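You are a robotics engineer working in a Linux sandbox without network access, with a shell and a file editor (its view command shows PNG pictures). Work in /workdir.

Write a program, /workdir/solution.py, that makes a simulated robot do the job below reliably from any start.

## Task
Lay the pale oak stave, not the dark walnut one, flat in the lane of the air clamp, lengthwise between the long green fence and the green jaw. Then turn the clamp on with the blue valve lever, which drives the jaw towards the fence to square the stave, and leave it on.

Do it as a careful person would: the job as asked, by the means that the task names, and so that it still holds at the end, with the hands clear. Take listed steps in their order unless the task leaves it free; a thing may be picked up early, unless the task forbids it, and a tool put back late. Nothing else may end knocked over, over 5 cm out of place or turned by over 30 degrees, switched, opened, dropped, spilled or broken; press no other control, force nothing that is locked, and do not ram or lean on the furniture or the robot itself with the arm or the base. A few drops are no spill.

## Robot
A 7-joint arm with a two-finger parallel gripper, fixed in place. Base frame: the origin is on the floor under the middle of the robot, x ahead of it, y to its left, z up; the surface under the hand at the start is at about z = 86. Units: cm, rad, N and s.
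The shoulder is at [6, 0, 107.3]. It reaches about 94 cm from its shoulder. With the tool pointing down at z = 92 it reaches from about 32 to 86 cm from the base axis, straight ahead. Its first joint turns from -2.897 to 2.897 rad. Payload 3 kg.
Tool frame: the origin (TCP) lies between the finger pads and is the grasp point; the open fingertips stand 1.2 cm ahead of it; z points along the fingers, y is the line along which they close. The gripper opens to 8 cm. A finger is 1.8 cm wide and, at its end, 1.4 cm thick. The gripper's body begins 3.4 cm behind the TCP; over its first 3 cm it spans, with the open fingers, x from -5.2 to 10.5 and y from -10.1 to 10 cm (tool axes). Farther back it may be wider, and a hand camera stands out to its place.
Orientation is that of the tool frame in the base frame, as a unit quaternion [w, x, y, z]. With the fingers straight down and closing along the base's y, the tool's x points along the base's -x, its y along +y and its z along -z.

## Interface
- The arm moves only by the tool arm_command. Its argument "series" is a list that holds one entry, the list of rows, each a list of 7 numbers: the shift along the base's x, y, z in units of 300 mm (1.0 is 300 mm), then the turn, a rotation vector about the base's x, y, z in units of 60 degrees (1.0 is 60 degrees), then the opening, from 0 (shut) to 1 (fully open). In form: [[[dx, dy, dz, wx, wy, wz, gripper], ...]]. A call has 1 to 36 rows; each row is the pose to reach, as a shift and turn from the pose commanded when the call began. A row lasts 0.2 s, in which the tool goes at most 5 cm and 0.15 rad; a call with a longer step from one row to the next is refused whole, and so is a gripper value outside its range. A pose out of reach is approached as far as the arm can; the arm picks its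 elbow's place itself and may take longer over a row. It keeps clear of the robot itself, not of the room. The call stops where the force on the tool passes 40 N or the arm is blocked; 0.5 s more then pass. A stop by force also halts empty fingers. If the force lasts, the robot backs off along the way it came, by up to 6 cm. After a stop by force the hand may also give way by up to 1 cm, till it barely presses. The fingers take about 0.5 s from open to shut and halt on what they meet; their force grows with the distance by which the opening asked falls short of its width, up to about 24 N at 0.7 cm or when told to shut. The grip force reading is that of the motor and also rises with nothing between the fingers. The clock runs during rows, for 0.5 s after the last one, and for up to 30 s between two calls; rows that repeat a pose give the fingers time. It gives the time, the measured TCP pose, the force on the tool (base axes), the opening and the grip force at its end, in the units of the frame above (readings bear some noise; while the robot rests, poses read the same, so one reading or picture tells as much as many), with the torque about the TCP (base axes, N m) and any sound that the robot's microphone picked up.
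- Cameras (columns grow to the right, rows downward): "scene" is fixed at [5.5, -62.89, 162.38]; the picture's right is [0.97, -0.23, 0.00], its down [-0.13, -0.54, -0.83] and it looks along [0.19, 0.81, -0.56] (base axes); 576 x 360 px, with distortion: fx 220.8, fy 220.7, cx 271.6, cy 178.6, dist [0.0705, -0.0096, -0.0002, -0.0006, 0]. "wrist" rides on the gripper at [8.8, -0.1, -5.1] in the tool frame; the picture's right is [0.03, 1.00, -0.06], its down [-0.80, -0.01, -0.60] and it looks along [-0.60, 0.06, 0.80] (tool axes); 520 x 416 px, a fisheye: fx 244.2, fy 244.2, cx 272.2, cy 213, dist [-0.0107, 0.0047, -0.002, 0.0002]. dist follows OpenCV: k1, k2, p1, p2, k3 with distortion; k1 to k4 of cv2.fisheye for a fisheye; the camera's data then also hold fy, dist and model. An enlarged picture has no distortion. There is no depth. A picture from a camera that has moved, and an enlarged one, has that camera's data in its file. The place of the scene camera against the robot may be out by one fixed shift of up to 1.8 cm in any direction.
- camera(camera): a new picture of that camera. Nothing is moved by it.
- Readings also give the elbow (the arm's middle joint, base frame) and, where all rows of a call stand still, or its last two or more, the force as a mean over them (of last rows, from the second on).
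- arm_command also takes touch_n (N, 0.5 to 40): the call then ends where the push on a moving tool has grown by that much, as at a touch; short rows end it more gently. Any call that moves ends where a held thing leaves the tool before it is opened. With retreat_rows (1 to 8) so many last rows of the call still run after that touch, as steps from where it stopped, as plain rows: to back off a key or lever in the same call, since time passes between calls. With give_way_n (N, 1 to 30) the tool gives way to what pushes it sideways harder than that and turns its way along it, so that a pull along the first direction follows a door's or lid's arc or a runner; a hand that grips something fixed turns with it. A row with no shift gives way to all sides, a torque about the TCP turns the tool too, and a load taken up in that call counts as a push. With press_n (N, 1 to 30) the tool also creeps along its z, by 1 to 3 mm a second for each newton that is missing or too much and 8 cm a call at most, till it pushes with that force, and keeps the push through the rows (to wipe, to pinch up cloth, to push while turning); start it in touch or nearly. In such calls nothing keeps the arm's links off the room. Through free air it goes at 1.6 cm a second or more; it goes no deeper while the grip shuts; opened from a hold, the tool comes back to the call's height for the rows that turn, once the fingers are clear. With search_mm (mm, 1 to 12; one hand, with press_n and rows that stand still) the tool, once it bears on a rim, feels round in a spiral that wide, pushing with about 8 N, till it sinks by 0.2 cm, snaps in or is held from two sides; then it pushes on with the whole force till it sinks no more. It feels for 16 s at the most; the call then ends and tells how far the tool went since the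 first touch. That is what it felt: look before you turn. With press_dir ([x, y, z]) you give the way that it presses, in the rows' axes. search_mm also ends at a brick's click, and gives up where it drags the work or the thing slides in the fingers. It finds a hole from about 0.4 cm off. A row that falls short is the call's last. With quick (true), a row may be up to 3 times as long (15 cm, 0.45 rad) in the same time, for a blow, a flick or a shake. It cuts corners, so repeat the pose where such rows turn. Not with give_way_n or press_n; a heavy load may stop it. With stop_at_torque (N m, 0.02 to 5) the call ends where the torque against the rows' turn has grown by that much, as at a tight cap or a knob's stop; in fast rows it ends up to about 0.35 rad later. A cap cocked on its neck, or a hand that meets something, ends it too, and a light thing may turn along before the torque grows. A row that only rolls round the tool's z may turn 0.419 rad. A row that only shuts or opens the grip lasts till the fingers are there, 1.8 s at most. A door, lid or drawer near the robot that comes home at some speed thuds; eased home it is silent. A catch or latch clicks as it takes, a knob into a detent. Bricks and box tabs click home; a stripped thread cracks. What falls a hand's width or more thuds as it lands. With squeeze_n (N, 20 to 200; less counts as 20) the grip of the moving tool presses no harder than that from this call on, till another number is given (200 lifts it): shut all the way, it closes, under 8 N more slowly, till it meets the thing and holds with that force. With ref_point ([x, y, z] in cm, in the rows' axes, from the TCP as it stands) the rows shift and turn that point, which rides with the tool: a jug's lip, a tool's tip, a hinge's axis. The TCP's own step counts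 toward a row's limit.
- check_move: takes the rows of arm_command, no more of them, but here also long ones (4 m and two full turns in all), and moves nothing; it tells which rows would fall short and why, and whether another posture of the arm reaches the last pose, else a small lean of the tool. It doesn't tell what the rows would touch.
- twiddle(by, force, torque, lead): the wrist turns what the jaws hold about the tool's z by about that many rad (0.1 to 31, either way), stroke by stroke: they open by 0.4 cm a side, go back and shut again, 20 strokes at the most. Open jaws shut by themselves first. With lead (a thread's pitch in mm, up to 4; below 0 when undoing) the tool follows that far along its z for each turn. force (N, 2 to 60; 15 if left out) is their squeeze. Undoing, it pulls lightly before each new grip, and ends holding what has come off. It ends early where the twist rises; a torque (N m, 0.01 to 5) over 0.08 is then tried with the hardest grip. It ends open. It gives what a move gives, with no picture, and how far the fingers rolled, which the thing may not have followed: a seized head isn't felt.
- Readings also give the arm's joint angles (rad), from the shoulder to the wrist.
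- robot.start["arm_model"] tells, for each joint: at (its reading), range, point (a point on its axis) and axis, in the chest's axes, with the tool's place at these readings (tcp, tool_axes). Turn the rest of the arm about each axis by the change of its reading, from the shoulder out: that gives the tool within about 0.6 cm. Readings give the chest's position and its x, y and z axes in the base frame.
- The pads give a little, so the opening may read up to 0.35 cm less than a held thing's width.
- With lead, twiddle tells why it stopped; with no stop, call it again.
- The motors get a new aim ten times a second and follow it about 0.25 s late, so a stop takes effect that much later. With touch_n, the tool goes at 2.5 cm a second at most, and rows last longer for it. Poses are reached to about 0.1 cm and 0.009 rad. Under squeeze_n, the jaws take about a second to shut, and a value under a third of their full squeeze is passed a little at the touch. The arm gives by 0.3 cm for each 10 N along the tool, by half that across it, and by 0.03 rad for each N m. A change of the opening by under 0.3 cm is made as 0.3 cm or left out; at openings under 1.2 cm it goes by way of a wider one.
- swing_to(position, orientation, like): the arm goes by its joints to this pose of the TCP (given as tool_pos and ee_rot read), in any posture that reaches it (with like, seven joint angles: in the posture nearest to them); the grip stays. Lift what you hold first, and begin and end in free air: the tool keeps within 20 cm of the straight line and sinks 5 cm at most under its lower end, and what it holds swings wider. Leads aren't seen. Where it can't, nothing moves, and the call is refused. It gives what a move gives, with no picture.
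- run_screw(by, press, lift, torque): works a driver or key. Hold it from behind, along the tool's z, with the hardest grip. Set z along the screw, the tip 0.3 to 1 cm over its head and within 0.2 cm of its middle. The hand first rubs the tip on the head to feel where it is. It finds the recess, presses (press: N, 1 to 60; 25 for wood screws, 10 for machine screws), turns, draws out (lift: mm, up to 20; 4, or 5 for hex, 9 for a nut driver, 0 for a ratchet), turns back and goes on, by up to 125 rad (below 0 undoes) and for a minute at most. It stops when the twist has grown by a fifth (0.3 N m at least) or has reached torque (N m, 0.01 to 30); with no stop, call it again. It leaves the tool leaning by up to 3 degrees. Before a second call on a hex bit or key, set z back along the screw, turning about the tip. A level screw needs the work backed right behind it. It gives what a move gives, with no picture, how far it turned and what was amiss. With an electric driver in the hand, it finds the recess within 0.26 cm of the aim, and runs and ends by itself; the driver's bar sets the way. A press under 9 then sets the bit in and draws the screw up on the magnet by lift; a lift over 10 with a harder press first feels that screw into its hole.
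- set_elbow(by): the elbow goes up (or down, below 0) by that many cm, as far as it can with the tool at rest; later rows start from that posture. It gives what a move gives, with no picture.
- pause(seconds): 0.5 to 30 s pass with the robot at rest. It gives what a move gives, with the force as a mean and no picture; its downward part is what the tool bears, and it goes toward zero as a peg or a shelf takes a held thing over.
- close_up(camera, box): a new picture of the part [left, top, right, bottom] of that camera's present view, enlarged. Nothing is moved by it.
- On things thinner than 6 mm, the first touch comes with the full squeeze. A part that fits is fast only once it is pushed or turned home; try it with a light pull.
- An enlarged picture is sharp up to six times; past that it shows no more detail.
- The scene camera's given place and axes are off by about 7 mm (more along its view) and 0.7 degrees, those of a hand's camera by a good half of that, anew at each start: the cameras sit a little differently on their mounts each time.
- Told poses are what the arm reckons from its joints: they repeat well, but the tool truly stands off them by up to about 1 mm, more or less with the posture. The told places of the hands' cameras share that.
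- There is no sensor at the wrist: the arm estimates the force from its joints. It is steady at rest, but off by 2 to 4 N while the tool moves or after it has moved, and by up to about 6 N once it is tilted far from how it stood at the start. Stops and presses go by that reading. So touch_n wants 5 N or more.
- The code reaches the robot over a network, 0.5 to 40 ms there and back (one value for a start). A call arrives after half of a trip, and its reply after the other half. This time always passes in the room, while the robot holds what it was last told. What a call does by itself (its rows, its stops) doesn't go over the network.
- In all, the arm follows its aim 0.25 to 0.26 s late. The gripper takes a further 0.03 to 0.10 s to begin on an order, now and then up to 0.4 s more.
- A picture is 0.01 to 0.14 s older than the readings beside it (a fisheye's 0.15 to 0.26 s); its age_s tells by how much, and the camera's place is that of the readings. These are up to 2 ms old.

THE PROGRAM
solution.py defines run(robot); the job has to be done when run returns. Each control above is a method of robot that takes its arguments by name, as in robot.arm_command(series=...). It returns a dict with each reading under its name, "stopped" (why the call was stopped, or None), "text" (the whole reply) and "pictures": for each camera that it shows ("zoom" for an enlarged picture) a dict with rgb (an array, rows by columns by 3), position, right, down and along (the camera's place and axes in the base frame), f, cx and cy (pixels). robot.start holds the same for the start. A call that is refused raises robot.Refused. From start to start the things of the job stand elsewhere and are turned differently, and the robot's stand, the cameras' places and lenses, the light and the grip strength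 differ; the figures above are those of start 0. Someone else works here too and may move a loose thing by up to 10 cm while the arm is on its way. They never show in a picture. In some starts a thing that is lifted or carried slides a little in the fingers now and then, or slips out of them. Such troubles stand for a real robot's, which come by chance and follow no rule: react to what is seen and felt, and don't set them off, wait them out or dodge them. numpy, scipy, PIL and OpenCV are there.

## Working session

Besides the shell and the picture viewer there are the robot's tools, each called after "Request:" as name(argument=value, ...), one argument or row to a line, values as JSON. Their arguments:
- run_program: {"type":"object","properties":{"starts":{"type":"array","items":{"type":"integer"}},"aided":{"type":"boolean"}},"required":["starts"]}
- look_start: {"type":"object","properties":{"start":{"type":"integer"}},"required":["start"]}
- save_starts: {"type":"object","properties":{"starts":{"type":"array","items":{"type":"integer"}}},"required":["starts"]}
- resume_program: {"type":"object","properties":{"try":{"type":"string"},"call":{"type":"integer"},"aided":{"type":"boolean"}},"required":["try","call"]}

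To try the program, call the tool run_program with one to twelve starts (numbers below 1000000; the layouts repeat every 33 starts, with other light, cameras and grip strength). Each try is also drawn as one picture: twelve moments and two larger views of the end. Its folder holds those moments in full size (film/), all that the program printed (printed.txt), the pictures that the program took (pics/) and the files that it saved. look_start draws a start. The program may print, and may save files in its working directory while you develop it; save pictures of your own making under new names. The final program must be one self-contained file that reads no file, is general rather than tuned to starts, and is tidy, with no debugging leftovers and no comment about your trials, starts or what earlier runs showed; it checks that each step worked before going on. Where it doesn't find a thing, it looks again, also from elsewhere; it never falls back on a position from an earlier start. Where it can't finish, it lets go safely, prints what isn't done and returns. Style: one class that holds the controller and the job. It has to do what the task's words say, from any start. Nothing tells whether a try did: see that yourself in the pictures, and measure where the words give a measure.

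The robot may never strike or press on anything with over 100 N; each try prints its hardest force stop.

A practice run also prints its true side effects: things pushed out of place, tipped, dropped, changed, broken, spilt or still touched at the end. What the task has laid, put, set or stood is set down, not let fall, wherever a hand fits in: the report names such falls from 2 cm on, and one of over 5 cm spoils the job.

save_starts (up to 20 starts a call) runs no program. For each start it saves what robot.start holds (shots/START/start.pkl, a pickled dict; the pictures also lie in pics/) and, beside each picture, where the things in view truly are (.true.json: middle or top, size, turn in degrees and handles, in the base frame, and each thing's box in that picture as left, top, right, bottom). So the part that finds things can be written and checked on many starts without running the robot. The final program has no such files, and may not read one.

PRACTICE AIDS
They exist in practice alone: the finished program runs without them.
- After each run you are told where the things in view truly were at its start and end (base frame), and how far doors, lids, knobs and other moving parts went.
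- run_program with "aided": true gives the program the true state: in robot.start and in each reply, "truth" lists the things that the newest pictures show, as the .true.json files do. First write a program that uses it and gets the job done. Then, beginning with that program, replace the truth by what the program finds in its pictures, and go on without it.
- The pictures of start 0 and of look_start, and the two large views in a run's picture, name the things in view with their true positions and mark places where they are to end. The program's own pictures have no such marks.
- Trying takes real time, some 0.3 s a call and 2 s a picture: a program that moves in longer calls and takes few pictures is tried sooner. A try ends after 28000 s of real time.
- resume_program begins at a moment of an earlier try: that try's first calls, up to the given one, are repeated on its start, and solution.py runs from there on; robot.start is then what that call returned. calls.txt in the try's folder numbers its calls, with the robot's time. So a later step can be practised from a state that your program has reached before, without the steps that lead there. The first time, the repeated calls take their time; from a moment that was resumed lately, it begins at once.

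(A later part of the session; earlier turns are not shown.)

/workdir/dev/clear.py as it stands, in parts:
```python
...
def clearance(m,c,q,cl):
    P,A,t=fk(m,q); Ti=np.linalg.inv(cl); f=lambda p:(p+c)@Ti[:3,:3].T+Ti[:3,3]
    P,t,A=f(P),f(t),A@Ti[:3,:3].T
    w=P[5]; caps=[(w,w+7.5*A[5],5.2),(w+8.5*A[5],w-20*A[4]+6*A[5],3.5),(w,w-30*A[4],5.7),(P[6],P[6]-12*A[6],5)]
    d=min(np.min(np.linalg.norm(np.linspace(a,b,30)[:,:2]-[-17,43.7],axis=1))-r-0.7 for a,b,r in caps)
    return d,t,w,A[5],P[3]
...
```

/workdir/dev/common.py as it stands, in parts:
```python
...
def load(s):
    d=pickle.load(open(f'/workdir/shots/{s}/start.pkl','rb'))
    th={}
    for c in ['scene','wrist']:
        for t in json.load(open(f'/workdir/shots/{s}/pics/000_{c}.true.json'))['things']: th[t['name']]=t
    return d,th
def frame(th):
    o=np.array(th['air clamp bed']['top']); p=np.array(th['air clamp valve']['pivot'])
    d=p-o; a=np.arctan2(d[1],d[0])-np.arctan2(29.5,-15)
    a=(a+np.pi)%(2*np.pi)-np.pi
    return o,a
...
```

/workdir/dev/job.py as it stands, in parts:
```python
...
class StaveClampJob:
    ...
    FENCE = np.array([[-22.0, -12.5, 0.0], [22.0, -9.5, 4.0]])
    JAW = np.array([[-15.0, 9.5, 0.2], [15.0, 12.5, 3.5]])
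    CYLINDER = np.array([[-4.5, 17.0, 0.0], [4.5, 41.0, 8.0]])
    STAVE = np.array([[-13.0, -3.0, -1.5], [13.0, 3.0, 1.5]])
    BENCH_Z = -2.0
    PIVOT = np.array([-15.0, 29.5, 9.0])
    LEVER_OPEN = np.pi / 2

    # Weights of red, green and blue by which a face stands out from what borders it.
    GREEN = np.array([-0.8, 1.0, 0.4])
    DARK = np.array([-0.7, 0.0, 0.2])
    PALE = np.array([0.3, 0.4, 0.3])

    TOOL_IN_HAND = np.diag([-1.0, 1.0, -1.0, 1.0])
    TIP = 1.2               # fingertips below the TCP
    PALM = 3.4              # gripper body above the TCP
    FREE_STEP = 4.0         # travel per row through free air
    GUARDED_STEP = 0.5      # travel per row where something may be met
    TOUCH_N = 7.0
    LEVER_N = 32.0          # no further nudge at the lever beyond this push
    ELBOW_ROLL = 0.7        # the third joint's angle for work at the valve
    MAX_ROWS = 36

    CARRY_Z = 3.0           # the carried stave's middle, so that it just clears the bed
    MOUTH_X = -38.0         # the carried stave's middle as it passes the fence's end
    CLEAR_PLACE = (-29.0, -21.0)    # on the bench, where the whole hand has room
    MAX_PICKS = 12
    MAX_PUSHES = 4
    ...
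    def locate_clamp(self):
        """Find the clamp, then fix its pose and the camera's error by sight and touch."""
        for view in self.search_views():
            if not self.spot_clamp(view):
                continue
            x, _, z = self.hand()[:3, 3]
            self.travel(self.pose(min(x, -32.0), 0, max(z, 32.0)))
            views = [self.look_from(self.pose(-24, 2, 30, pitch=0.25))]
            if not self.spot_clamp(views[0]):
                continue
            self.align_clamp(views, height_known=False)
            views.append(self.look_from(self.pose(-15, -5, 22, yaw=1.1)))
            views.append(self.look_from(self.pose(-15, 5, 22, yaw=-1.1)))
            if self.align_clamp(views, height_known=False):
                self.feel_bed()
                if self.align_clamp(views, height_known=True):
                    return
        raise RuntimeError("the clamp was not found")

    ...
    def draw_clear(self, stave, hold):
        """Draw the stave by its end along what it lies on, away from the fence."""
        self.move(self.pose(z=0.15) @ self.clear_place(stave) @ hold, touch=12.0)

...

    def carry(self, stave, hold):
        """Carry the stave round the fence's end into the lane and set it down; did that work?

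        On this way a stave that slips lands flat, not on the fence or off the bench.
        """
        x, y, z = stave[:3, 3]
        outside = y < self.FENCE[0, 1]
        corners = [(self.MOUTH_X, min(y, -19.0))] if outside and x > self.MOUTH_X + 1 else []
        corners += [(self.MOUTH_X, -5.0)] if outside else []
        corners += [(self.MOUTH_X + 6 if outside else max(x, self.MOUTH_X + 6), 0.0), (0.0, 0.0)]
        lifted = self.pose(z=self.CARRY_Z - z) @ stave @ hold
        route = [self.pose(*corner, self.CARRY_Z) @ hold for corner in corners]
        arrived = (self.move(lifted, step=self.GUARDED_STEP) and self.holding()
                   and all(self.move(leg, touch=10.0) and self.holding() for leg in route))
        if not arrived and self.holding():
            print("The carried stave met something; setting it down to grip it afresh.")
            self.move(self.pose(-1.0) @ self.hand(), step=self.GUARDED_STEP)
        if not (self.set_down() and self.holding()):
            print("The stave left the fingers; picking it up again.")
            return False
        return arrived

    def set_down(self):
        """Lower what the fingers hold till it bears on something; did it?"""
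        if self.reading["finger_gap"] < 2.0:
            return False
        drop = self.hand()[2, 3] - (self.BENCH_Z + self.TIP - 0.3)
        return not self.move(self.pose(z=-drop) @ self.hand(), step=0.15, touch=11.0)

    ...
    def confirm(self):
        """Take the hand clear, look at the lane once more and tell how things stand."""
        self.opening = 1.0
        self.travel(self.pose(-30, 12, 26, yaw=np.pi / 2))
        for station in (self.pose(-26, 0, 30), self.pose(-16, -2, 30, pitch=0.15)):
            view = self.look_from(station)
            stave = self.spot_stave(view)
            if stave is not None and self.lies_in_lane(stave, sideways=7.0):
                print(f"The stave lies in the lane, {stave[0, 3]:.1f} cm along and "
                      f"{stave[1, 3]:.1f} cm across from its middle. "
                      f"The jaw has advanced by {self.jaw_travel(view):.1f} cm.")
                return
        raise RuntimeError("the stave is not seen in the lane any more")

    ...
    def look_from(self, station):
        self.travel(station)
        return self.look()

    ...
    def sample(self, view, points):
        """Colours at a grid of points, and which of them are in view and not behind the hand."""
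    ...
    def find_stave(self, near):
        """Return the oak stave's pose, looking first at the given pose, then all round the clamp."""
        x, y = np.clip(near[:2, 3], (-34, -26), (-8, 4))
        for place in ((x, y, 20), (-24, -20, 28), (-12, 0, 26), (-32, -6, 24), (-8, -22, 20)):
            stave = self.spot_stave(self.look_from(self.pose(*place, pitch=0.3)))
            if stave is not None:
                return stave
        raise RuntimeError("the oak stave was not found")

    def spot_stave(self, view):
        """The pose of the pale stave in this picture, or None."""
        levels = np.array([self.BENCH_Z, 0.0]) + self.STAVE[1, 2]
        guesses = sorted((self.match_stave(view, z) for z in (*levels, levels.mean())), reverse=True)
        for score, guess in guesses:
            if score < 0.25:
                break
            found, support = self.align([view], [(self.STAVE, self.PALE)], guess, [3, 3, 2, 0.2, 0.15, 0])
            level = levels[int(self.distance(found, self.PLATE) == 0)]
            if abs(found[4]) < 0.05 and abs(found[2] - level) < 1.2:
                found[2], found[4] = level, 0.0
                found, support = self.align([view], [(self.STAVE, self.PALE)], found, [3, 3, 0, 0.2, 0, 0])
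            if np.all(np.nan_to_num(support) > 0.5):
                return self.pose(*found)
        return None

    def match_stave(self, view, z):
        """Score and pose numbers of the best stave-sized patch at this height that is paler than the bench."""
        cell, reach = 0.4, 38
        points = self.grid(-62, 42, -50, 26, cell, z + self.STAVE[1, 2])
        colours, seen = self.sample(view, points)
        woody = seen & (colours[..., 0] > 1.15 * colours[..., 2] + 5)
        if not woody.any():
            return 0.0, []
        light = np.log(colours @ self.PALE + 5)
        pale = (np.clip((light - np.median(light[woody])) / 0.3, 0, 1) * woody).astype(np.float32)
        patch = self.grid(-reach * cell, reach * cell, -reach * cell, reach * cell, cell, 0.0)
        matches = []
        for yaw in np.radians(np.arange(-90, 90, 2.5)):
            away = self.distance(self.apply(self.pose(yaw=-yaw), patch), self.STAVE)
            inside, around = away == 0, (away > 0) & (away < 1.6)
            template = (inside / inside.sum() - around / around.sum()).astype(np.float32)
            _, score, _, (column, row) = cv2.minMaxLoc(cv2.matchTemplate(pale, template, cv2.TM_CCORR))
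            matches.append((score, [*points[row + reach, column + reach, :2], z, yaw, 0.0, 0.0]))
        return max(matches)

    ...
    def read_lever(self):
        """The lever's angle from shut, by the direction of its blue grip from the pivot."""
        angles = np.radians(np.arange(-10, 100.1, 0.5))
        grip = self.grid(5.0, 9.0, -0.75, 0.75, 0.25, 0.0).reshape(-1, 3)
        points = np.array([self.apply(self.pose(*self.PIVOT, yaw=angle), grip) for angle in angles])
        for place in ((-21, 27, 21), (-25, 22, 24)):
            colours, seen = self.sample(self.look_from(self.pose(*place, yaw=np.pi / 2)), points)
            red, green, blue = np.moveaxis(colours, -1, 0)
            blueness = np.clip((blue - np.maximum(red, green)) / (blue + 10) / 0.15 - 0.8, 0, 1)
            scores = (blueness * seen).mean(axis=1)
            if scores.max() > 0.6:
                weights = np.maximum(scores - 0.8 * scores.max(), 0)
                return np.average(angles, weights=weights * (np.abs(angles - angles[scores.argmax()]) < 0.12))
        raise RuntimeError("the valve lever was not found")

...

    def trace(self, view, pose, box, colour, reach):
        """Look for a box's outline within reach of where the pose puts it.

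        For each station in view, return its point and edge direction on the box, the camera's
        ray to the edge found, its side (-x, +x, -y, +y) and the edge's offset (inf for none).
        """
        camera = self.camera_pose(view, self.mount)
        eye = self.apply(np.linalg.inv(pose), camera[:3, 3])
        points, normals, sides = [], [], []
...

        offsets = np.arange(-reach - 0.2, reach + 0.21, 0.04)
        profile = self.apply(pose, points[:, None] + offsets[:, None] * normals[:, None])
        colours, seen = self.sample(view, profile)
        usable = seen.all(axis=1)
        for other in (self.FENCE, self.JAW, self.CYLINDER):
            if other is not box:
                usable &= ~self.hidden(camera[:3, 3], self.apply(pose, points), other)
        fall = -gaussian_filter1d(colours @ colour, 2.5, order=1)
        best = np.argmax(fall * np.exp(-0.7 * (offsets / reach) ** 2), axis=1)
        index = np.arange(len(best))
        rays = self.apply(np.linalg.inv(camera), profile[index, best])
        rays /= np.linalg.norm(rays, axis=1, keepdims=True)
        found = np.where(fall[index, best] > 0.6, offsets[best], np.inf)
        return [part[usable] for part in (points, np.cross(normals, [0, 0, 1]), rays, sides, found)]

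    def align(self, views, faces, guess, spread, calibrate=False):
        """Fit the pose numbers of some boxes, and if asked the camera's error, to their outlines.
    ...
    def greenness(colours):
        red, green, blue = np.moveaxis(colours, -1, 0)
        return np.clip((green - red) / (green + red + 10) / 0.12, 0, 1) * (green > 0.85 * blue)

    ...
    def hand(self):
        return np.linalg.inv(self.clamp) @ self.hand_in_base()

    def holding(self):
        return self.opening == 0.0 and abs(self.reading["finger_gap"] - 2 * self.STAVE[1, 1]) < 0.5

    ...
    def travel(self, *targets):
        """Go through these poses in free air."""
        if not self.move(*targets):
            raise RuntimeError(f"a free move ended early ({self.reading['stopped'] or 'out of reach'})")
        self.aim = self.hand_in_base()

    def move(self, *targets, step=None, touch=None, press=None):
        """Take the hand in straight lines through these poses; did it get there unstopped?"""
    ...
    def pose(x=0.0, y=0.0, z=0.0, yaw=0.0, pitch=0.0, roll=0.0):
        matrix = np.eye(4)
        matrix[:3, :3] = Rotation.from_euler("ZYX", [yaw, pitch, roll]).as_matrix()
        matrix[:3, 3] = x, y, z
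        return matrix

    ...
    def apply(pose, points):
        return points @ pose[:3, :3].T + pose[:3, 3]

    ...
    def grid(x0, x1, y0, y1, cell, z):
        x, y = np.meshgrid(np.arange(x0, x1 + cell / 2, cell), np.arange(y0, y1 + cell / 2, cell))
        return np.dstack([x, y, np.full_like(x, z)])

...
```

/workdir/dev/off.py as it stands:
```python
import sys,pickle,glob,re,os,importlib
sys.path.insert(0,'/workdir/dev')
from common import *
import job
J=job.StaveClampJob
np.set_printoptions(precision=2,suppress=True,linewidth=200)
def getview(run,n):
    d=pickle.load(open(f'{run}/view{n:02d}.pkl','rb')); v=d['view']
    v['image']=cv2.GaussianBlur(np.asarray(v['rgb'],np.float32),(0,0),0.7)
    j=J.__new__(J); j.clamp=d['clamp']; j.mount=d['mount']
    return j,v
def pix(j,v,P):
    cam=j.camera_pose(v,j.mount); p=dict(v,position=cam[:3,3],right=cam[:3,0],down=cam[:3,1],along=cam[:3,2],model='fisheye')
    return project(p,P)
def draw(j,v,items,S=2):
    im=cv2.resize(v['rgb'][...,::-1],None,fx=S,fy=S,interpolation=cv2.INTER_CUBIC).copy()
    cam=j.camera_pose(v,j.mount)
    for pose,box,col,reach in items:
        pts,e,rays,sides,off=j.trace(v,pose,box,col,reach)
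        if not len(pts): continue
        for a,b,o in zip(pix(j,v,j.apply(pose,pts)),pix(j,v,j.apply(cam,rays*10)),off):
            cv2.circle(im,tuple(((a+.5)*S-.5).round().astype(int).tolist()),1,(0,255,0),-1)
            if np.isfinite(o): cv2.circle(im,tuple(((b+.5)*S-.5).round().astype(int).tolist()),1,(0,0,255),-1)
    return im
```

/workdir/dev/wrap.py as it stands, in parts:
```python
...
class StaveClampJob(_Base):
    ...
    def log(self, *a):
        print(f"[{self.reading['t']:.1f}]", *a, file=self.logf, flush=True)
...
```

```bash
cd /workdir && grep -v "match_stave\|  align" runs/021_start28/log.txt | awk '/plan_grip/{n++} n>=1&&n<=1' | cut -c1-250 | head -40;  grep -h "spot_stave" runs/021_start*/log.txt | cut -c1-60
```

```text
[62.6] plan_grip => [None, False] 
[64.4]   send 5 {} op 0.0 -> True (-12.26 -15.78 9.02 | 0.0 0.2 0.1) F [-0.8 -1.1  0.3] gap 0.0 16.5 None 
[67.3]   send 12 {'touch_n': 7.0} op 0.0 -> True (-12.24 -15.75 3.93 | -0.5 -0.0 -0.3) F [ 0.  -0.4  0.5] gap 0.0 16.4 None 
[67.3] look 7 (-12.24 -15.75 3.93 | -0.5 -0.0 -0.3)
[68.3] still_there => True 
[68.3] hover => True 
[71.2]   send 14 {'touch_n': 7.0} op 0.0 -> False (-12.18 -15.77 2.22 | -0.5 -0.0 -0.3) F [-0.8 -0.   1.8] gap 0.0 16.7 stopped in row 12: the force on the tool changed by as much as was asked; the commanded pose now lies on the row's line, as far al
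[76.5]   send 24 {'press_n': 10.0} op 0.0 -> True (-21.09 -15.83 2.20 | -0.5 -0.2 -0.3) F [1.3 0.1 9.7] gap 0.0 16.8 None 
[78.0]   send 5 {} op 0.0 -> True (-21.12 -15.78 3.62 | -0.5 -0.0 -0.3) F [-0.6  0.2 -1.1] gap 0.0 16.2 None 
[78.0] slide_clear => None 
[79.8]   send 6 {} op 0.0 -> True (-21.14 -15.78 12.47 | -0.5 -0.1 -0.3) F [0.9 0.2 0.9] gap 0.0 17.1 None 
[81.3]   send 5 {} op 1.0 -> True (-9.30 -15.83 19.40 | -0.0 17.0 0.1) F [-1.5  0.2  1. ] gap 8.01 0.0 None 
[81.3] look 8 (-9.30 -15.83 19.40 | -0.0 17.0 0.1)
[82.3] spot_stave => None 
[84.4]   send 6 {} op 1.0 -> True (-23.99 -20.04 28.05 | 0.1 17.0 0.1) F [-0.9 -0.   0.9] gap 8.01 0.1 None 
[84.4] look 9 (-23.99 -20.04 28.05 | 0.1 17.0 0.1)
[85.4] spot_stave => (-18.16 -15.82 -0.50 | -0.3 0.0 0.0) base (58.11 24.10 87.73 | 48.3 0.0 0.0)
[28.5] spot_stave => (-16.04 -21.56 -0.50 | 4.8 0.0 0.0) bas
[58.4] spot_stave => (-14.09 -17.03 -0.50 | 6.1 0.0 0.0) bas
[81.3] spot_stave => (-28.94 -20.92 -0.50 | 0.4 0.0 0.0) bas
[132.8] spot_stave => (-0.02 -0.06 1.50 | -0.0 0.0 0.0) base
[168.2] spot_stave => (-0.07 -0.11 1.50 | -0.0 0.0 0.0) base
[29.2] spot_stave => (-14.32 -23.49 -0.50 | -3.1 0.0 0.0) ba
[62.6] spot_stave => (-9.24 -15.79 -0.50 | -0.2 0.0 0.0) bas
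[82.3] spot_stave => None 
[85.4] spot_stave => (-18.16 -15.82 -0.50 | -0.3 0.0 0.0) ba
[107.5] spot_stave => (-28.81 -20.95 -0.50 | -0.3 0.0 0.0) b
[159.0] spot_stave => (-0.05 0.01 1.50 | 0.1 0.0 0.0) base (
[194.4] spot_stave => (-0.06 -0.06 1.50 | 0.0 0.0 0.0) base 
```

```bash
cd /workdir && grep -B3 -A1 "passed its limit" runs/021_start14/log.txt | cut -c1-220; grep -h "op 0.0 -> False" runs/021_start*/log.txt | grep "11.0" | cut -c1-150
```

```text
[38.4]   send 2 {} op 0.0 -> True (-16.09 -22.05 0.98 | 89.8 0.1 -0.2) F [1.4 1.3 1.9] gap 0.0 17.7 None 
[40.1]   send 6 {} op 0.0 -> True (-16.10 -22.06 9.98 | 89.8 0.1 -0.3) F [ 0.  -0.3  0.1] gap 0.0 17.6 None 
[43.2]   send 13 {} op 0.0 -> True (-33.05 -15.91 9.95 | 0.1 0.3 -0.1) F [-0.7 -1.5 -1.4] gap 0.0 18.5 None 
[45.1]   send 7 {} op 0.0 -> False (-33.07 -15.88 2.19 | 0.1 -0.2 -0.2) F [-0.4  0.9  3.2] gap 0.0 0.5 stopped in row 7: the force on the tool passed its limit at 52 N (the readings are from after the stop); the commande
[47.1]   send 21 {'touch_n': 9} op 0.0 -> False (-30.16 -16.05 2.18 | 0.1 -0.2 -0.2) F [0.1 0.7 2.6] gap 0.0 0.2 stopped in row 8: the force on the tool changed by as much as was asked; the commanded pose now lies on the
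[126.9]   send 30 {'touch_n': 11.0} op 0.0 -> False (0.06 -0.06 1.60 | -0.0 -0.1 0.1) F [-0.4  0.2 -1.8] gap 6.0 23.0 stopped in row 17: the force on 
[153.1]   send 30 {'touch_n': 11.0} op 0.0 -> False (-0.05 -0.05 1.56 | 0.1 -0.2 -0.1) F [ 0.4  0.3 -1.5] gap 6.01 20.8 stopped in row 16: the force o
```

```bash
cd /workdir && python3 - <<'EOF'
s=open('dev/job.py').read()
a=s.index("    def carry(self, stave, hold):"); b=s.index("    def set_down(self):")
s=s[:a]+'''    def carry(self, stave, hold):
        """Carry the stave into the lane and set it down; did that work?"""
        lifted = self.pose(z=self.CARRY_Z - stave[2, 3]) @ stave @ hold
        legs = [self.pose(*corner, self.CARRY_Z) @ hold for corner in self.route(*stave[:2, 3])]
        arrived = (self.move(lifted, step=self.GUARDED_STEP) and self.holding()
                   and all(self.move(leg, touch=self.FIRM_N) and self.holding() for leg in legs))
        if not arrived and self.holding():
            print("The carried stave met something; setting it down to grip it afresh.")
            self.move(self.pose(-1.0) @ self.hand(), step=self.GUARDED_STEP)
        borne = self.set_down()
        if not self.holding():
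            print("The stave left the fingers; picking it up again.")
        return arrived and borne and self.holding()

    def route(self, x, y):
        """The corners of a low way from this place round the fence's end to the lane's middle.

        On this way a stave that slips lands flat, not on the fence or off the bench.
        """
        entry_x = self.MOUTH_X + 6
        through_mouth = [(self.MOUTH_X, -5.0), (entry_x, 0.0), (0.0, 0.0)]
        if y < self.FENCE[0, 1] and x > self.MOUTH_X + 1:
            return [(self.MOUTH_X, min(y, -19.0)), *through_mouth]
        if y < -5.0 and x < entry_x:
            return through_mouth
        return [(max(x, entry_x), 0.0), (0.0, 0.0)]

'''+s[b:]
s=s.replace("touch=11.0","touch=self.FIRM_N").replace("touch=12.0","touch=self.FIRM_N")
s=s.replace('''    TOUCH_N = 7.0
''','''    TOUCH_N = 7.0           # ends a move of the empty hand
    FIRM_N = 11.0           # ends a move with the stave
''')
s=s.replace('''    # Weights of red, green and blue by which a face stands out from what borders it.
    GREEN = np.array([-0.8, 1.0, 0.4])
    DARK = np.array([-0.7, 0.0, 0.2])
    PALE = np.array([0.3, 0.4, 0.3])
''','''    # Weights of red, green and blue, by one set of which a face stands out from what borders it.
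    GREEN = np.array([[-0.8, 1.0, 0.4]])
    DARK = np.array([[-0.7, 0.0, 0.2]])
    OAK = np.array([[0.3, 0.4, 0.3], [0.4, 0.0, -0.4]])
''')
s=s.replace("np.log(colours @ self.PALE + 5)","np.log(colours @ self.OAK[0] + 5)").replace("self.PALE","self.OAK")
s=s.replace("fall = -gaussian_filter1d(colours @ colour, 2.5, order=1)","fall = np.max(-gaussian_filter1d(colours @ colour.T, 2.5, axis=1, order=1), axis=2)")
s=s.replace("x, y = np.clip(near[:2, 3], (-34, -26), (-8, 4))","x, y = np.clip(near[:2, 3] - (3, 0), (-34, -26), (-8, 4))")
open('dev/job.py','w').write(s)
EOF
cd dev; cat > t_marg.py <<'EOF'
from off import *
from clear import clearance
# start poses against the pipe
rows=[]
for s in sorted(map(int,os.listdir('../shots'))):
    d,th=load(s); o,a=frame(th); C=J.pose(*o,a); p=J.apply(np.linalg.inv(C),np.array(d['tool_pos']))
    rows.append((s,*p,clearance(d['arm_model'],np.array(d['chest position']),d['arm_model']['at'],C)[0],np.hypot(p[0]+17,p[1]-43.7)))
rows=np.array(rows); print(rows[np.argsort(rows[:,4])[:8]]); print(rows[np.argsort(-rows[:,2])[:5]])
# lever scores
for r in sorted(glob.glob('../runs/01[135]_start*')):
    out=[]
    for f in sorted(glob.glob(r+'/view*.pkl')):
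        j,v=getview(r,int(f[-6:-4])); h=np.linalg.inv(j.clamp)@v['hand']
        if h[1,3]>20:
            angles=np.radians(np.arange(-10,100.1,.5)); grip=j.grid(5,9,-.75,.75,.25,0).reshape(-1,3)
            pts=np.array([j.apply(j.pose(*j.PIVOT,yaw=a),grip) for a in angles]); c,seen=j.sample(v,pts); R,G,B=np.moveaxis(c,-1,0)
            raw=(B-np.maximum(R,G))/(B+10); sc=(np.clip(raw/.15-.8,0,1)*seen).mean(1); k=sc.argmax()
            out.append('%.0f:%.2f raw%.2f seen%.2f bg%.2f'%(np.degrees(angles[k]),sc[k],np.median(raw[k]),seen[k].mean(),sc[abs(angles-angles[k])>.35].max()))
    print(r[8:],out)
EOF
python3 t_marg.py
```

```text
[[   1.    -26.34   36.84   38.22    5.9    11.59]
 [  31.    -28.83   41.47   35.72    6.34   12.04]
 [   9.    -28.18   35.57   44.67    8.16   13.83]
 [  10.    -30.31   36.23   36.24    9.55   15.26]
 [  18.    -23.33   28.9    44.54   10.38   16.1 ]
 [  11.    -31.78   37.31   41.66   10.4    16.1 ]
 [1010.    -33.11   47.21   42.2    10.81   16.49]
 [  17.    -32.46   35.36   43.07   11.86   17.56]]
[[1010.    -33.11   47.21   42.2    10.81   16.49]
 [1012.    -39.76   43.98   42.7    17.04   22.76]
 [  73.    -40.12   41.72   36.36   17.47   23.2 ]
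 [  31.    -28.83   41.47   35.72    6.34   12.04]
 [  11.    -31.78   37.31   41.66   10.4    16.1 ]]
011_start0 ['2:1.00 raw0.33 seen1.00 bg0.26', '0:1.00 raw0.34 seen1.00 bg0.23', '88:0.68 raw0.35 seen0.71 bg0.19']
011_start13 ['-0:1.00 raw0.40 seen1.00 bg0.53', '1:1.00 raw0.40 seen1.00 bg0.51', '40:1.00 raw0.40 seen1.00 bg0.25', '41:1.00 raw0.40 seen1.00 bg0.25', '41:1.00 raw0.40 seen1.00 bg0.24', '42:1.00 raw0.40 seen1.00 bg0.24']
011_start28 ['0:1.00 raw0.33 seen1.00 bg0.22', '0:1.00 raw0.33 seen1.00 bg0.23', '87:0.97 raw0.34 seen1.00 bg0.17']
011_start7 ['0:1.00 raw0.39 seen1.00 bg0.35', '0:1.00 raw0.39 seen1.00 bg0.35', '90:0.88 raw0.42 seen0.88 bg0.22']
013_start13 ['-0:1.00 raw0.40 seen1.00 bg0.45', '0:1.00 raw0.40 seen1.00 bg0.45', '90:0.58 raw0.42 seen0.58 bg0.23', '90:1.00 raw0.42 seen1.00 bg0.26']
013_start28 ['2:1.00 raw0.33 seen1.00 bg0.18', '0:1.00 raw0.33 seen1.00 bg0.18', '93:0.97 raw0.34 seen1.00 bg0.18']
013_start4 ['-0:1.00 raw0.46 seen1.00 bg0.44', '0:1.00 raw0.46 seen1.00 bg0.47', '69:1.00 raw0.48 seen1.00 bg0.43', '68:1.00 raw0.48 seen1.00 bg0.47', '69:1.00 raw0.47 seen1.00 bg0.45', '69:1.00 raw0.47 seen1.00 bg0.45']
015_start10 ['0:1.00 raw0.34 seen1.00 bg0.36', '0:1.00 raw0.34 seen1.00 bg0.36', '89:0.98 raw0.37 seen1.00 bg0.19']
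015_start1003 ['1:0.88 raw0.25 seen1.00 bg0.07', '1:0.88 raw0.25 seen1.00 bg0.07', '88:0.59 raw0.27 seen0.76 bg0.07', '89:0.81 raw0.27 seen1.00 bg0.04']
015_start1006 ['0:1.00 raw0.37 seen1.00 bg0.22', '0:1.00 raw0.38 seen1.00 bg0.22', '89:1.00 raw0.39 seen1.00 bg0.22']
015_start17 ['0:1.00 raw0.43 seen1.00 bg0.46', '0:1.00 raw0.43 seen1.00 bg0.46', '88:0.71 raw0.46 seen0.71 bg0.29']
015_start21 ['0:1.00 raw0.36 seen1.00 bg0.36', '0:1.00 raw0.36 seen1.00 bg0.34', '89:1.00 raw0.38 seen1.00 bg0.22']
015_start26 ['0:1.00 raw0.35 seen1.00 bg0.31', '0:1.00 raw0.35 seen1.00 bg0.31', '89:0.98 raw0.37 seen1.00 bg0.21']
015_start28 ['0:1.00 raw0.33 seen1.00 bg0.31', '0:1.00 raw0.33 seen1.00 bg0.33', '90:1.00 raw0.34 seen1.00 bg0.18']
015_start3 ['0:1.00 raw0.39 seen1.00 bg0.43', '1:1.00 raw0.40 seen1.00 bg0.42', '88:0.71 raw0.42 seen0.71 bg0.22']
015_start31 ['0:1.00 raw0.36 seen1.00 bg0.20', '0:1.00 raw0.36 seen1.00 bg0.19', '90:0.99 raw0.38 seen1.00 bg0.20']
015_start4 ['-0:1.00 raw0.46 seen1.00 bg0.46', '0:1.00 raw0.46 seen1.00 bg0.46', '88:1.00 raw0.48 seen1.00 bg0.30']
015_start5 ['0:1.00 raw0.38 seen1.00 bg0.38', '-0:1.00 raw0.37 seen1.00 bg0.38', '90:1.00 raw0.39 seen1.00 bg0.23']
015_start6 ['0:1.00 raw0.36 seen1.00 bg0.19', '0:1.00 raw0.36 seen1.00 bg0.18', '88:0.69 raw0.38 seen0.71 bg0.19']
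```

```bash
cd /workdir && python3 - <<'EOF'
s=open('dev/job.py').read()
s=s.replace("(self.MOUTH_X, min(y, -19.0))","(self.MOUTH_X, -20.0)")
s=s.replace('''            x, _, z = self.hand()[:3, 3]
            self.travel(self.pose(min(x, -32.0), 0, max(z, 32.0)))
''','''            back_from_pipe = self.pose(min(0.0, -34.0 - self.hand()[0, 3])) @ self.hand()
            self.travel(back_from_pipe, self.pose(-34, 2, 34))
''')
a=s.index("        for place in ((-21, 27, 21)"); b=s.index("    def trace(self")
s=s[:a]+'''        for place in ((-24, 27, 20), (-25, 22, 24)):
            colours, seen = self.sample(self.look_from(self.pose(*place, yaw=np.pi / 2)), points)
            red, green, blue = np.moveaxis(colours, -1, 0)
            blueness = np.maximum(blue - np.maximum(red, green), 0) / (blue + 10)
            scores = (blueness * seen).mean(axis=1)
            scores -= np.median(scores)
            if scores.max() > 0.1:
                near_peak = np.abs(angles - angles[scores.argmax()]) < 0.15
                return np.average(angles, weights=np.maximum(scores - 0.75 * scores.max(), 0) * near_peak)
        raise RuntimeError("the valve lever was not found")

    def jaw_travel(self, view):
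        """How far the jaw stands from its rest, towards the fence."""
        travels = np.arange(0.0, 13.0, 0.25)
        top = self.grid(*self.JAW[:, 0], *self.JAW[:, 1], 0.5, self.JAW[1, 2]).reshape(-1, 3)
        colours, seen = self.sample(view, top - travels[:, None, None] * [0, 1, 0])
        rough = travels[np.argmax((self.greenness(colours) * colours[..., 1] * seen).mean(axis=1))]
        found, _ = self.align([view], [(self.JAW, self.GREEN)], [0, -rough, 0, 0, 0, 0], [0, 2, 0, 0, 0, 0])
        return -found[1]

'''+s[b:]
s=s.replace('''                      f"{stave[1, 3]:.1f} cm across from its middle. "
                      f"The jaw has advanced by {self.jaw_travel(view):.1f} cm.")
''','''                      f"{stave[1, 3]:.1f} cm across from its middle.")
                advance = self.jaw_travel(view)
                print(f"The jaw has advanced by {advance:.1f} cm." if advance > 0.5
                      else "The valve is on, but the jaw has not moved.")
''')
open('dev/job.py','w').write(s)
EOF
cd dev; cat > t_off2.py <<'EOF'
from off import *
for r in sorted(glob.glob('../runs/01[135]_start*')):
    out=[];fs=sorted(glob.glob(r+'/view*.pkl'))
    for f in fs:
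        j,v=getview(r,int(f[-6:-4])); h=np.linalg.inv(j.clamp)@v['hand']
        if h[1,3]>20:
            j.look_from=lambda p:v; out.append('%.1f'%np.degrees(j.read_lever()))
    if h[1,3]<20: s=j.spot_stave(v); out+=['jaw %.2f'%j.jaw_travel(v), s[:3,3]]
    print(r[8:],*out)
EOF
python3 t_off2.py; cd ..; cat dev/job.py dev/wrap.py > solution.py
```

```text
011_start0 2.6 1.1 87.8 jaw 0.10 [-0.05 -0.04  1.5 ]
011_start13 0.7 2.1 40.5 41.2 40.8 42.4
011_start28 -0.4 0.0 86.8 jaw -0.05 [0.09 0.06 1.5 ]
011_start7 1.3 1.1 89.6 jaw 0.05 [-0.08 -0.08  1.5 ]
013_start13 0.4 0.9 88.6 90.6 jaw -0.01 [-0.   -0.06  1.5 ]
013_start28 1.2 -0.3 92.7 jaw 0.17 [-0.09 -0.3   1.5 ]
013_start4 1.2 1.7 69.0 68.6 68.8 69.2
015_start10 1.4 1.4 89.0 jaw 0.01 [-0.   -0.06  1.5 ]
015_start1003 0.9 1.3 88.2 88.5 jaw -0.02 [ 0.05 -0.05  1.5 ]
015_start1006 1.6 1.9 88.5 jaw 0.02 [-0.13 -0.04  1.5 ]
015_start17 1.3 1.3 88.5 jaw 0.01 [ 0.02 -0.05  1.5 ]
015_start21 1.8 1.8 88.8 jaw 0.03 [-0.13 -0.16  1.5 ]
015_start26 1.2 1.4 88.7 jaw 0.04 [-0.04 -0.13  1.5 ]
015_start28 0.4 0.4 89.7 jaw 0.00 [ 0.05 -0.08  1.5 ]
015_start3 1.9 2.3 87.8 jaw -0.00 [ 0.  -0.1  1.5]
015_start31 0.9 0.9 89.2 jaw -0.04 [ 0.03 -0.02  1.5 ]
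015_start4 1.4 1.5 88.9 jaw 0.04 [ 0.01 -0.21  1.5 ]
015_start5 0.7 0.5 89.3 jaw -0.00 [ 0.12 -0.15  1.5 ]
015_start6 0.9 0.8 88.0 jaw 0.04 [-0.02  0.04  1.5 ]
```

Request:
run_program(
  starts=[2014,2015,2021,2022,2024,2025,2027,2028,2029,2031,2032,2033],
)

```text
start 2014: the program ran to its end; ended at 148 s after 73 calls; force stops 0; side effects: none; picture: runs/022_start2014/film.png
truly, at the start (base frame, cm): oak stave middle [71.1, 21.0, 87.7], turned -117.0 degrees; air clamp bed top [62.7, 46.2, 88.2], turned 46.0 degrees; air clamp valve middle [34.2, 59.2, 97.2], turned to 0.0 degrees (shut 0.0, open 90.0)
truly, at the end (base frame, cm): oak stave middle [62.8, 46.2, 89.7], turned -134.0 degrees; air clamp bed top [62.7, 46.2, 88.2], turned 46.0 degrees; air clamp valve middle [28.0, 59.1, 97.2], turned to 90.0 degrees (shut 0.0, open 90.0); air clamp jaw middle [54.9, 53.8, 90.1], slid to 0.0 (shut 0.0, open 11.0)
truly, parts that move: air clamp valve turns from 0 (shut) to 90 (open) degrees: 0 at the start, 0 to 90 on the way, 90 at the end; air clamp jaw slides from 0 (shut) to 110 (open) mm: 0 at the start, 0 to 0 on the way, 0 at the end; stave tenons drawer slides from 0 (shut) to 408 (open) mm: 0 at the start, 0 to 0 on the way, 0 at the end
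The valve lever stands at 90 degrees.
The stave lies in the lane, 0.0 cm along and -0.1 cm across from its middle.
The valve is on, but the jaw has not moved.

start 2015: the program ran to its end; ended at 171 s after 91 calls; force stops 0; side effects: none; picture: runs/022_start2015/film.png
truly, at the start (base frame, cm): oak stave middle [62.6, 22.1, 86.7], turned 49.0 degrees; air clamp bed top [60.1, 47.2, 87.2], turned 44.0 degrees; air clamp valve middle [31.9, 60.8, 96.2], turned to 0.0 degrees (shut 0.0, open 90.0)
truly, at the end (base frame, cm): oak stave middle [60.2, 47.2, 88.7], turned 45.0 degrees; air clamp bed top [60.1, 47.2, 87.2], turned 44.0 degrees; air clamp valve middle [25.7, 60.9, 96.2], turned to 90.0 degrees (shut 0.0, open 90.0); air clamp jaw middle [52.4, 55.1, 89.1], slid to 0.0 (shut 0.0, open 11.0)
truly, parts that move: air clamp valve turns from 0 (shut) to 90 (open) degrees: 0 at the start, 0 to 90 on the way, 90 at the end; air clamp jaw slides from 0 (shut) to 110 (open) mm: 0 at the start, 0 to 0 on the way, 0 at the end
The stave is not seen where it was; looking again.
The stave left the fingers; picking it up again.
The valve lever stands at 88 degrees.
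The stave lies in the lane, 0.1 cm along and -0.0 cm across from its middle.
The valve is on, but the jaw has not moved.

start 2021: the program ran to its end; ended at 159 s after 80 calls; force stops 0; side effects: none; picture: runs/022_start2021/film.png
truly, at the start (base frame, cm): oak stave middle [67.1, 20.7, 87.5], turned 43.0 degrees; air clamp bed top [66.5, 41.9, 88.0], turned 43.0 degrees; air clamp valve middle [38.6, 56.0, 97.0], turned to 0.0 degrees (shut 0.0, open 90.0)
truly, at the end (base frame, cm): oak stave middle [66.6, 41.9, 89.5], turned 43.0 degrees; air clamp bed top [66.5, 41.9, 88.0], turned 43.0 degrees; air clamp valve middle [32.4, 56.2, 97.0], turned to 90.0 degrees (shut 0.0, open 90.0); air clamp jaw middle [59.0, 49.9, 89.9], slid to 0.0 (shut 0.0, open 11.0)
truly, parts that move: air clamp valve turns from 0 (shut) to 90 (open) degrees: 0 at the start, 0 to 90 on the way, 90 at the end; air clamp jaw slides from 0 (shut) to 110 (open) mm: 0 at the start, 0 to 0 on the way, 0 at the end; stave tenons drawer slides from 0 (shut) to 408 (open) mm: 0 at the start, 0 to 0 on the way, 0 at the end
The stave is not seen where it was; looking again.
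The valve lever stands at 90 degrees.
The stave lies in the lane, 0.0 cm along and -0.1 cm across from its middle.
The valve is on, but the jaw has not moved.

start 2022: the program ran to its end; ended at 146 s after 73 calls; force stops 0; side effects: none; picture: runs/022_start2022/film.png
truly, at the start (base frame, cm): oak stave middle [63.4, 22.8, 88.5], turned 57.0 degrees; air clamp bed top [59.1, 45.7, 89.0], turned 51.0 degrees; air clamp valve middle [29.6, 56.2, 98.0], turned to 0.0 degrees (shut 0.0, open 90.0)
truly, at the end (base frame, cm): oak stave middle [59.1, 45.6, 90.5], turned 50.0 degrees; air clamp bed top [59.1, 45.7, 89.0], turned 51.0 degrees; air clamp valve middle [23.4, 55.6, 98.0], turned to 90.0 degrees (shut 0.0, open 90.0); air clamp jaw middle [50.6, 52.7, 90.8], slid to 0.0 (shut 0.0, open 11.0)
truly, parts that move: air clamp valve turns from 0 (shut) to 90 (open) degrees: 0 at the start, 0 to 90 on the way, 90 at the end; air clamp jaw slides from 0 (shut) to 110 (open) mm: 0 at the start, 0 to 0 on the way, 0 at the end; stave tenons drawer slides from 0 (shut) to 408 (open) mm: 0 at the start, 0 to 0 on the way, 0 at the end
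The valve lever stands at 90 degrees.
The stave lies in the lane, -0.0 cm along and -0.1 cm across from its middle.
The valve is on, but the jaw has not moved.

start 2024: the program ran to its end; ended at 156 s after 80 calls; force stops 0; side effects: none; picture: runs/022_start2024/film.png
truly, at the start (base frame, cm): oak stave middle [64.3, 28.8, 88.5], turned 52.0 degrees; air clamp bed top [61.8, 50.6, 89.0], turned 50.0 degrees; air clamp valve middle [32.5, 61.5, 98.0], turned to 0.0 degrees (shut 0.0, open 90.0)
truly, at the end (base frame, cm): oak stave middle [61.8, 50.5, 90.5], turned 50.0 degrees; air clamp bed top [61.8, 50.6, 89.0], turned 50.0 degrees; air clamp valve middle [26.3, 61.0, 98.0], turned to 90.0 degrees (shut 0.0, open 90.0); air clamp jaw middle [53.4, 57.7, 90.8], slid to 0.0 (shut 0.0, open 11.0)
truly, parts that move: air clamp valve turns from 0 (shut) to 90 (open) degrees: 0 at the start, 0 to 90 on the way, 90 at the end; air clamp jaw slides from 0 (shut) to 110 (open) mm: 0 at the start, 0 to 0 on the way, 0 at the end; stave tenons drawer slides from 0 (shut) to 408 (open) mm: 0 at the start, 0 to 0 on the way, 0 at the end
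The stave is not seen where it was; looking again.
The valve lever stands at 89 degrees.
The stave lies in the lane, -0.1 cm along and -0.1 cm across from its middle.
The valve is on, but the jaw has not moved.

start 2025: the program ran to its end; ended at 154 s after 78 calls; force stops 0; side effects: none; picture: runs/022_start2025/film.png
truly, at the start (base frame, cm): oak stave middle [72.3, 15.4, 87.2], turned 39.0 degrees; air clamp bed top [68.6, 40.6, 87.7], turned 43.0 degrees; air clamp valve middle [40.8, 55.2, 96.7], turned to 0.0 degrees (shut 0.0, open 90.0)
truly, at the end (base frame, cm): oak stave middle [68.6, 40.6, 89.2], turned 43.0 degrees; air clamp bed top [68.6, 40.6, 87.7], turned 43.0 degrees; air clamp valve middle [34.7, 55.4, 96.7], turned to 90.0 degrees (shut 0.0, open 90.0); air clamp jaw middle [61.2, 48.7, 89.5], slid to 0.0 (shut 0.0, open 11.0)
truly, parts that move: air clamp valve turns from 0 (shut) to 90 (open) degrees: 0 at the start, 0 to 90 on the way, 90 at the end; air clamp jaw slides from 0 (shut) to 110 (open) mm: 0 at the start, 0 to 0 on the way, 0 at the end; stave tenons drawer slides from 0 (shut) to 408 (open) mm: 59.3 at the start, 59.3 to 59.3 on the way, 59.3 at the end
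The stave is not seen where it was; looking again.
The valve lever stands at 88 degrees.
The stave lies in the lane, -0.0 cm along and 0.0 cm across from its middle.
The valve is on, but the jaw has not moved.

start 2027: the program ran to its end; ended at 145 s after 71 calls; force stops 0; side effects: none; picture: runs/022_start2027/film.png
truly, at the start (base frame, cm): oak stave middle [70.9, 13.0, 88.0], turned 44.0 degrees; air clamp bed top [69.6, 39.9, 88.5], turned 40.0 degrees; air clamp valve middle [42.6, 55.9, 97.5], turned to 0.0 degrees (shut 0.0, open 90.0)
truly, at the end (base frame, cm): oak stave middle [69.6, 39.9, 90.0], turned 40.0 degrees; air clamp bed top [69.6, 39.9, 88.5], turned 40.0 degrees; air clamp valve middle [36.5, 56.5, 97.5], turned to 90.0 degrees (shut 0.0, open 90.0); air clamp jaw middle [62.6, 48.4, 90.3], slid to 0.0 (shut 0.0, open 11.0)
truly, parts that move: air clamp valve turns from 0 (shut) to 90 (open) degrees: 0 at the start, 0 to 90 on the way, 90 at the end; air clamp jaw slides from 0 (shut) to 110 (open) mm: 0 at the start, 0 to 0 on the way, 0 at the end; stave tenons drawer slides from 0 (shut) to 408 (open) mm: 29.7 at the start, 29.7 to 29.7 on the way, 29.7 at the end
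The valve lever stands at 89 degrees.
The stave lies in the lane, -0.0 cm along and -0.0 cm across from its middle.
The valve is on, but the jaw has not moved.

start 2028: the program ran to its end; ended at 150 s after 79 calls; force stops 0; side effects: none; picture: runs/022_start2028/film.png
truly, at the start (base frame, cm): oak stave middle [65.1, 22.9, 86.7], turned 42.0 degrees; air clamp bed top [64.1, 45.3, 87.2], turned 42.0 degrees; air clamp valve middle [36.6, 60.3, 96.2], turned to 0.0 degrees (shut 0.0, open 90.0)
truly, at the end (base frame, cm): oak stave middle [64.1, 45.3, 88.7], turned 42.0 degrees; air clamp bed top [64.1, 45.3, 87.2], turned 42.0 degrees; air clamp valve middle [30.4, 60.7, 96.2], turned to 90.0 degrees (shut 0.0, open 90.0); air clamp jaw middle [56.8, 53.5, 89.0], slid to 0.0 (shut 0.0, open 11.0)
truly, parts that move: air clamp valve turns from 0 (shut) to 90 (open) degrees: 0 at the start, 0 to 90 on the way, 90 at the end; air clamp jaw slides from 0 (shut) to 110 (open) mm: 0 at the start, 0 to 0 on the way, 0 at the end; stave tenons drawer slides from 0 (shut) to 408 (open) mm: 0 at the start, 0 to 0 on the way, 0 at the end
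The stave is not seen where it was; looking again.
The valve lever stands at 89 degrees.
The stave lies in the lane, -0.0 cm along and -0.0 cm across from its middle.
The valve is on, but the jaw has not moved.

start 2029: the program ran to its end; ended at 158 s after 79 calls; force stops 0; side effects: none; picture: runs/022_start2029/film.png
truly, at the start (base frame, cm): oak stave middle [61.9, 22.7, 88.4], turned 54.0 degrees; air clamp bed top [56.6, 47.0, 88.9], turned 48.0 degrees; air clamp valve middle [27.6, 58.9, 97.9], turned to 0.0 degrees (shut 0.0, open 90.0)
truly, at the end (base frame, cm): oak stave middle [56.7, 47.0, 90.4], turned 48.0 degrees; air clamp bed top [56.6, 47.0, 88.9], turned 48.0 degrees; air clamp valve middle [21.4, 58.6, 97.9], turned to 90.0 degrees (shut 0.0, open 90.0); air clamp jaw middle [48.4, 54.4, 90.8], slid to 0.0 (shut 0.0, open 11.0)
truly, parts that move: air clamp valve turns from 0 (shut) to 90 (open) degrees: 0 at the start, 0 to 90 on the way, 90 at the end; air clamp jaw slides from 0 (shut) to 110 (open) mm: 0 at the start, 0 to 0 on the way, 0 at the end; stave tenons drawer slides from 0 (shut) to 408 (open) mm: 41.7 at the start, 41.7 to 41.7 on the way, 41.7 at the end
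The stave is not seen where it was; looking again.
The valve lever stands at 89 degrees.
The stave lies in the lane, 0.0 cm along and -0.1 cm across from its middle.
The valve is on, but the jaw has not moved.

start 2031: the program ran to its end; ended at 146 s after 71 calls; force stops 0; side effects: none; picture: runs/022_start2031/film.png
truly, at the start (base frame, cm): oak stave middle [66.5, 21.9, 87.0], turned 47.0 degrees; air clamp bed top [64.2, 44.3, 87.5], turned 46.0 degrees; air clamp valve middle [35.7, 57.4, 96.5], turned to 0.0 degrees (shut 0.0, open 90.0)
truly, at the end (base frame, cm): oak stave middle [64.3, 44.3, 89.0], turned 46.0 degrees; air clamp bed top [64.2, 44.3, 87.5], turned 46.0 degrees; air clamp valve middle [29.5, 57.3, 96.5], turned to 90.0 degrees (shut 0.0, open 90.0); air clamp jaw middle [56.4, 52.0, 89.4], slid to 0.0 (shut 0.0, open 11.0)
truly, parts that move: air clamp valve turns from 0 (shut) to 90 (open) degrees: 0 at the start, 0 to 90 on the way, 90 at the end; air clamp jaw slides from 0 (shut) to 110 (open) mm: 0 at the start, 0 to 0 on the way, 0 at the end; stave tenons drawer slides from 0 (shut) to 408 (open) mm: 0 at the start, 0 to 0 on the way, 0 at the end
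The valve lever stands at 89 degrees.
The stave lies in the lane, -0.0 cm along and 0.0 cm across from its middle.
The valve is on, but the jaw has not moved.

start 2032: the program ran to its end; ended at 146 s after 71 calls; force stops 0; side effects: none; picture: runs/022_start2032/film.png
truly, at the start (base frame, cm): oak stave middle [61.1, 31.2, 86.9], turned 57.0 degrees; air clamp bed top [57.6, 54.6, 87.4], turned 51.0 degrees; air clamp valve middle [28.0, 65.0, 96.4], turned to 0.0 degrees (shut 0.0, open 90.0)
truly, at the end (base frame, cm): oak stave middle [57.5, 54.7, 88.9], turned 51.0 degrees; air clamp bed top [57.6, 54.6, 87.4], turned 51.0 degrees; air clamp valve middle [21.8, 64.4, 96.4], turned to 90.0 degrees (shut 0.0, open 90.0); air clamp jaw middle [49.0, 61.6, 89.2], slid to 0.0 (shut 0.0, open 11.0)
truly, parts that move: air clamp valve turns from 0 (shut) to 90 (open) degrees: 0 at the start, 0 to 90 on the way, 90 at the end; air clamp jaw slides from 0 (shut) to 110 (open) mm: 0 at the start, 0 to 0 on the way, 0 at the end
The valve lever stands at 89 degrees.
The stave lies in the lane, 0.0 cm along and 0.1 cm across from its middle.
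The valve is on, but the jaw has not moved.

start 2033: the program ran to its end; ended at 150 s after 72 calls; force stops 0; side effects: none; picture: runs/022_start2033/film.png
truly, at the start (base frame, cm): oak stave middle [71.8, 12.2, 87.0], turned -130.0 degrees; air clamp bed top [67.2, 37.9, 87.5], turned 41.0 degrees; air clamp valve middle [39.9, 53.3, 96.5], turned to 0.0 degrees (shut 0.0, open 90.0)
truly, at the end (base frame, cm): oak stave middle [67.3, 38.0, 89.0], turned -139.0 degrees; air clamp bed top [67.2, 37.9, 87.5], turned 41.0 degrees; air clamp valve middle [33.7, 53.8, 96.5], turned to 90.0 degrees (shut 0.0, open 90.0); air clamp jaw middle [60.1, 46.3, 89.3], slid to 0.0 (shut 0.0, open 11.0)
truly, parts that move: air clamp valve turns from 0 (shut) to 90 (open) degrees: 0 at the start, 0 to 90 on the way, 90 at the end; air clamp jaw slides from 0 (shut) to 110 (open) mm: 0 at the start, 0 to 0 on the way, 0 at the end; stave tenons drawer slides from 0 (shut) to 408 (open) mm: 0 at the start, 0 to 0 on the way, 0 at the end
The valve lever stands at 89 degrees.
The stave lies in the lane, 0.1 cm along and 0.0 cm across from its middle.
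The valve is on, but the jaw has not moved.
```

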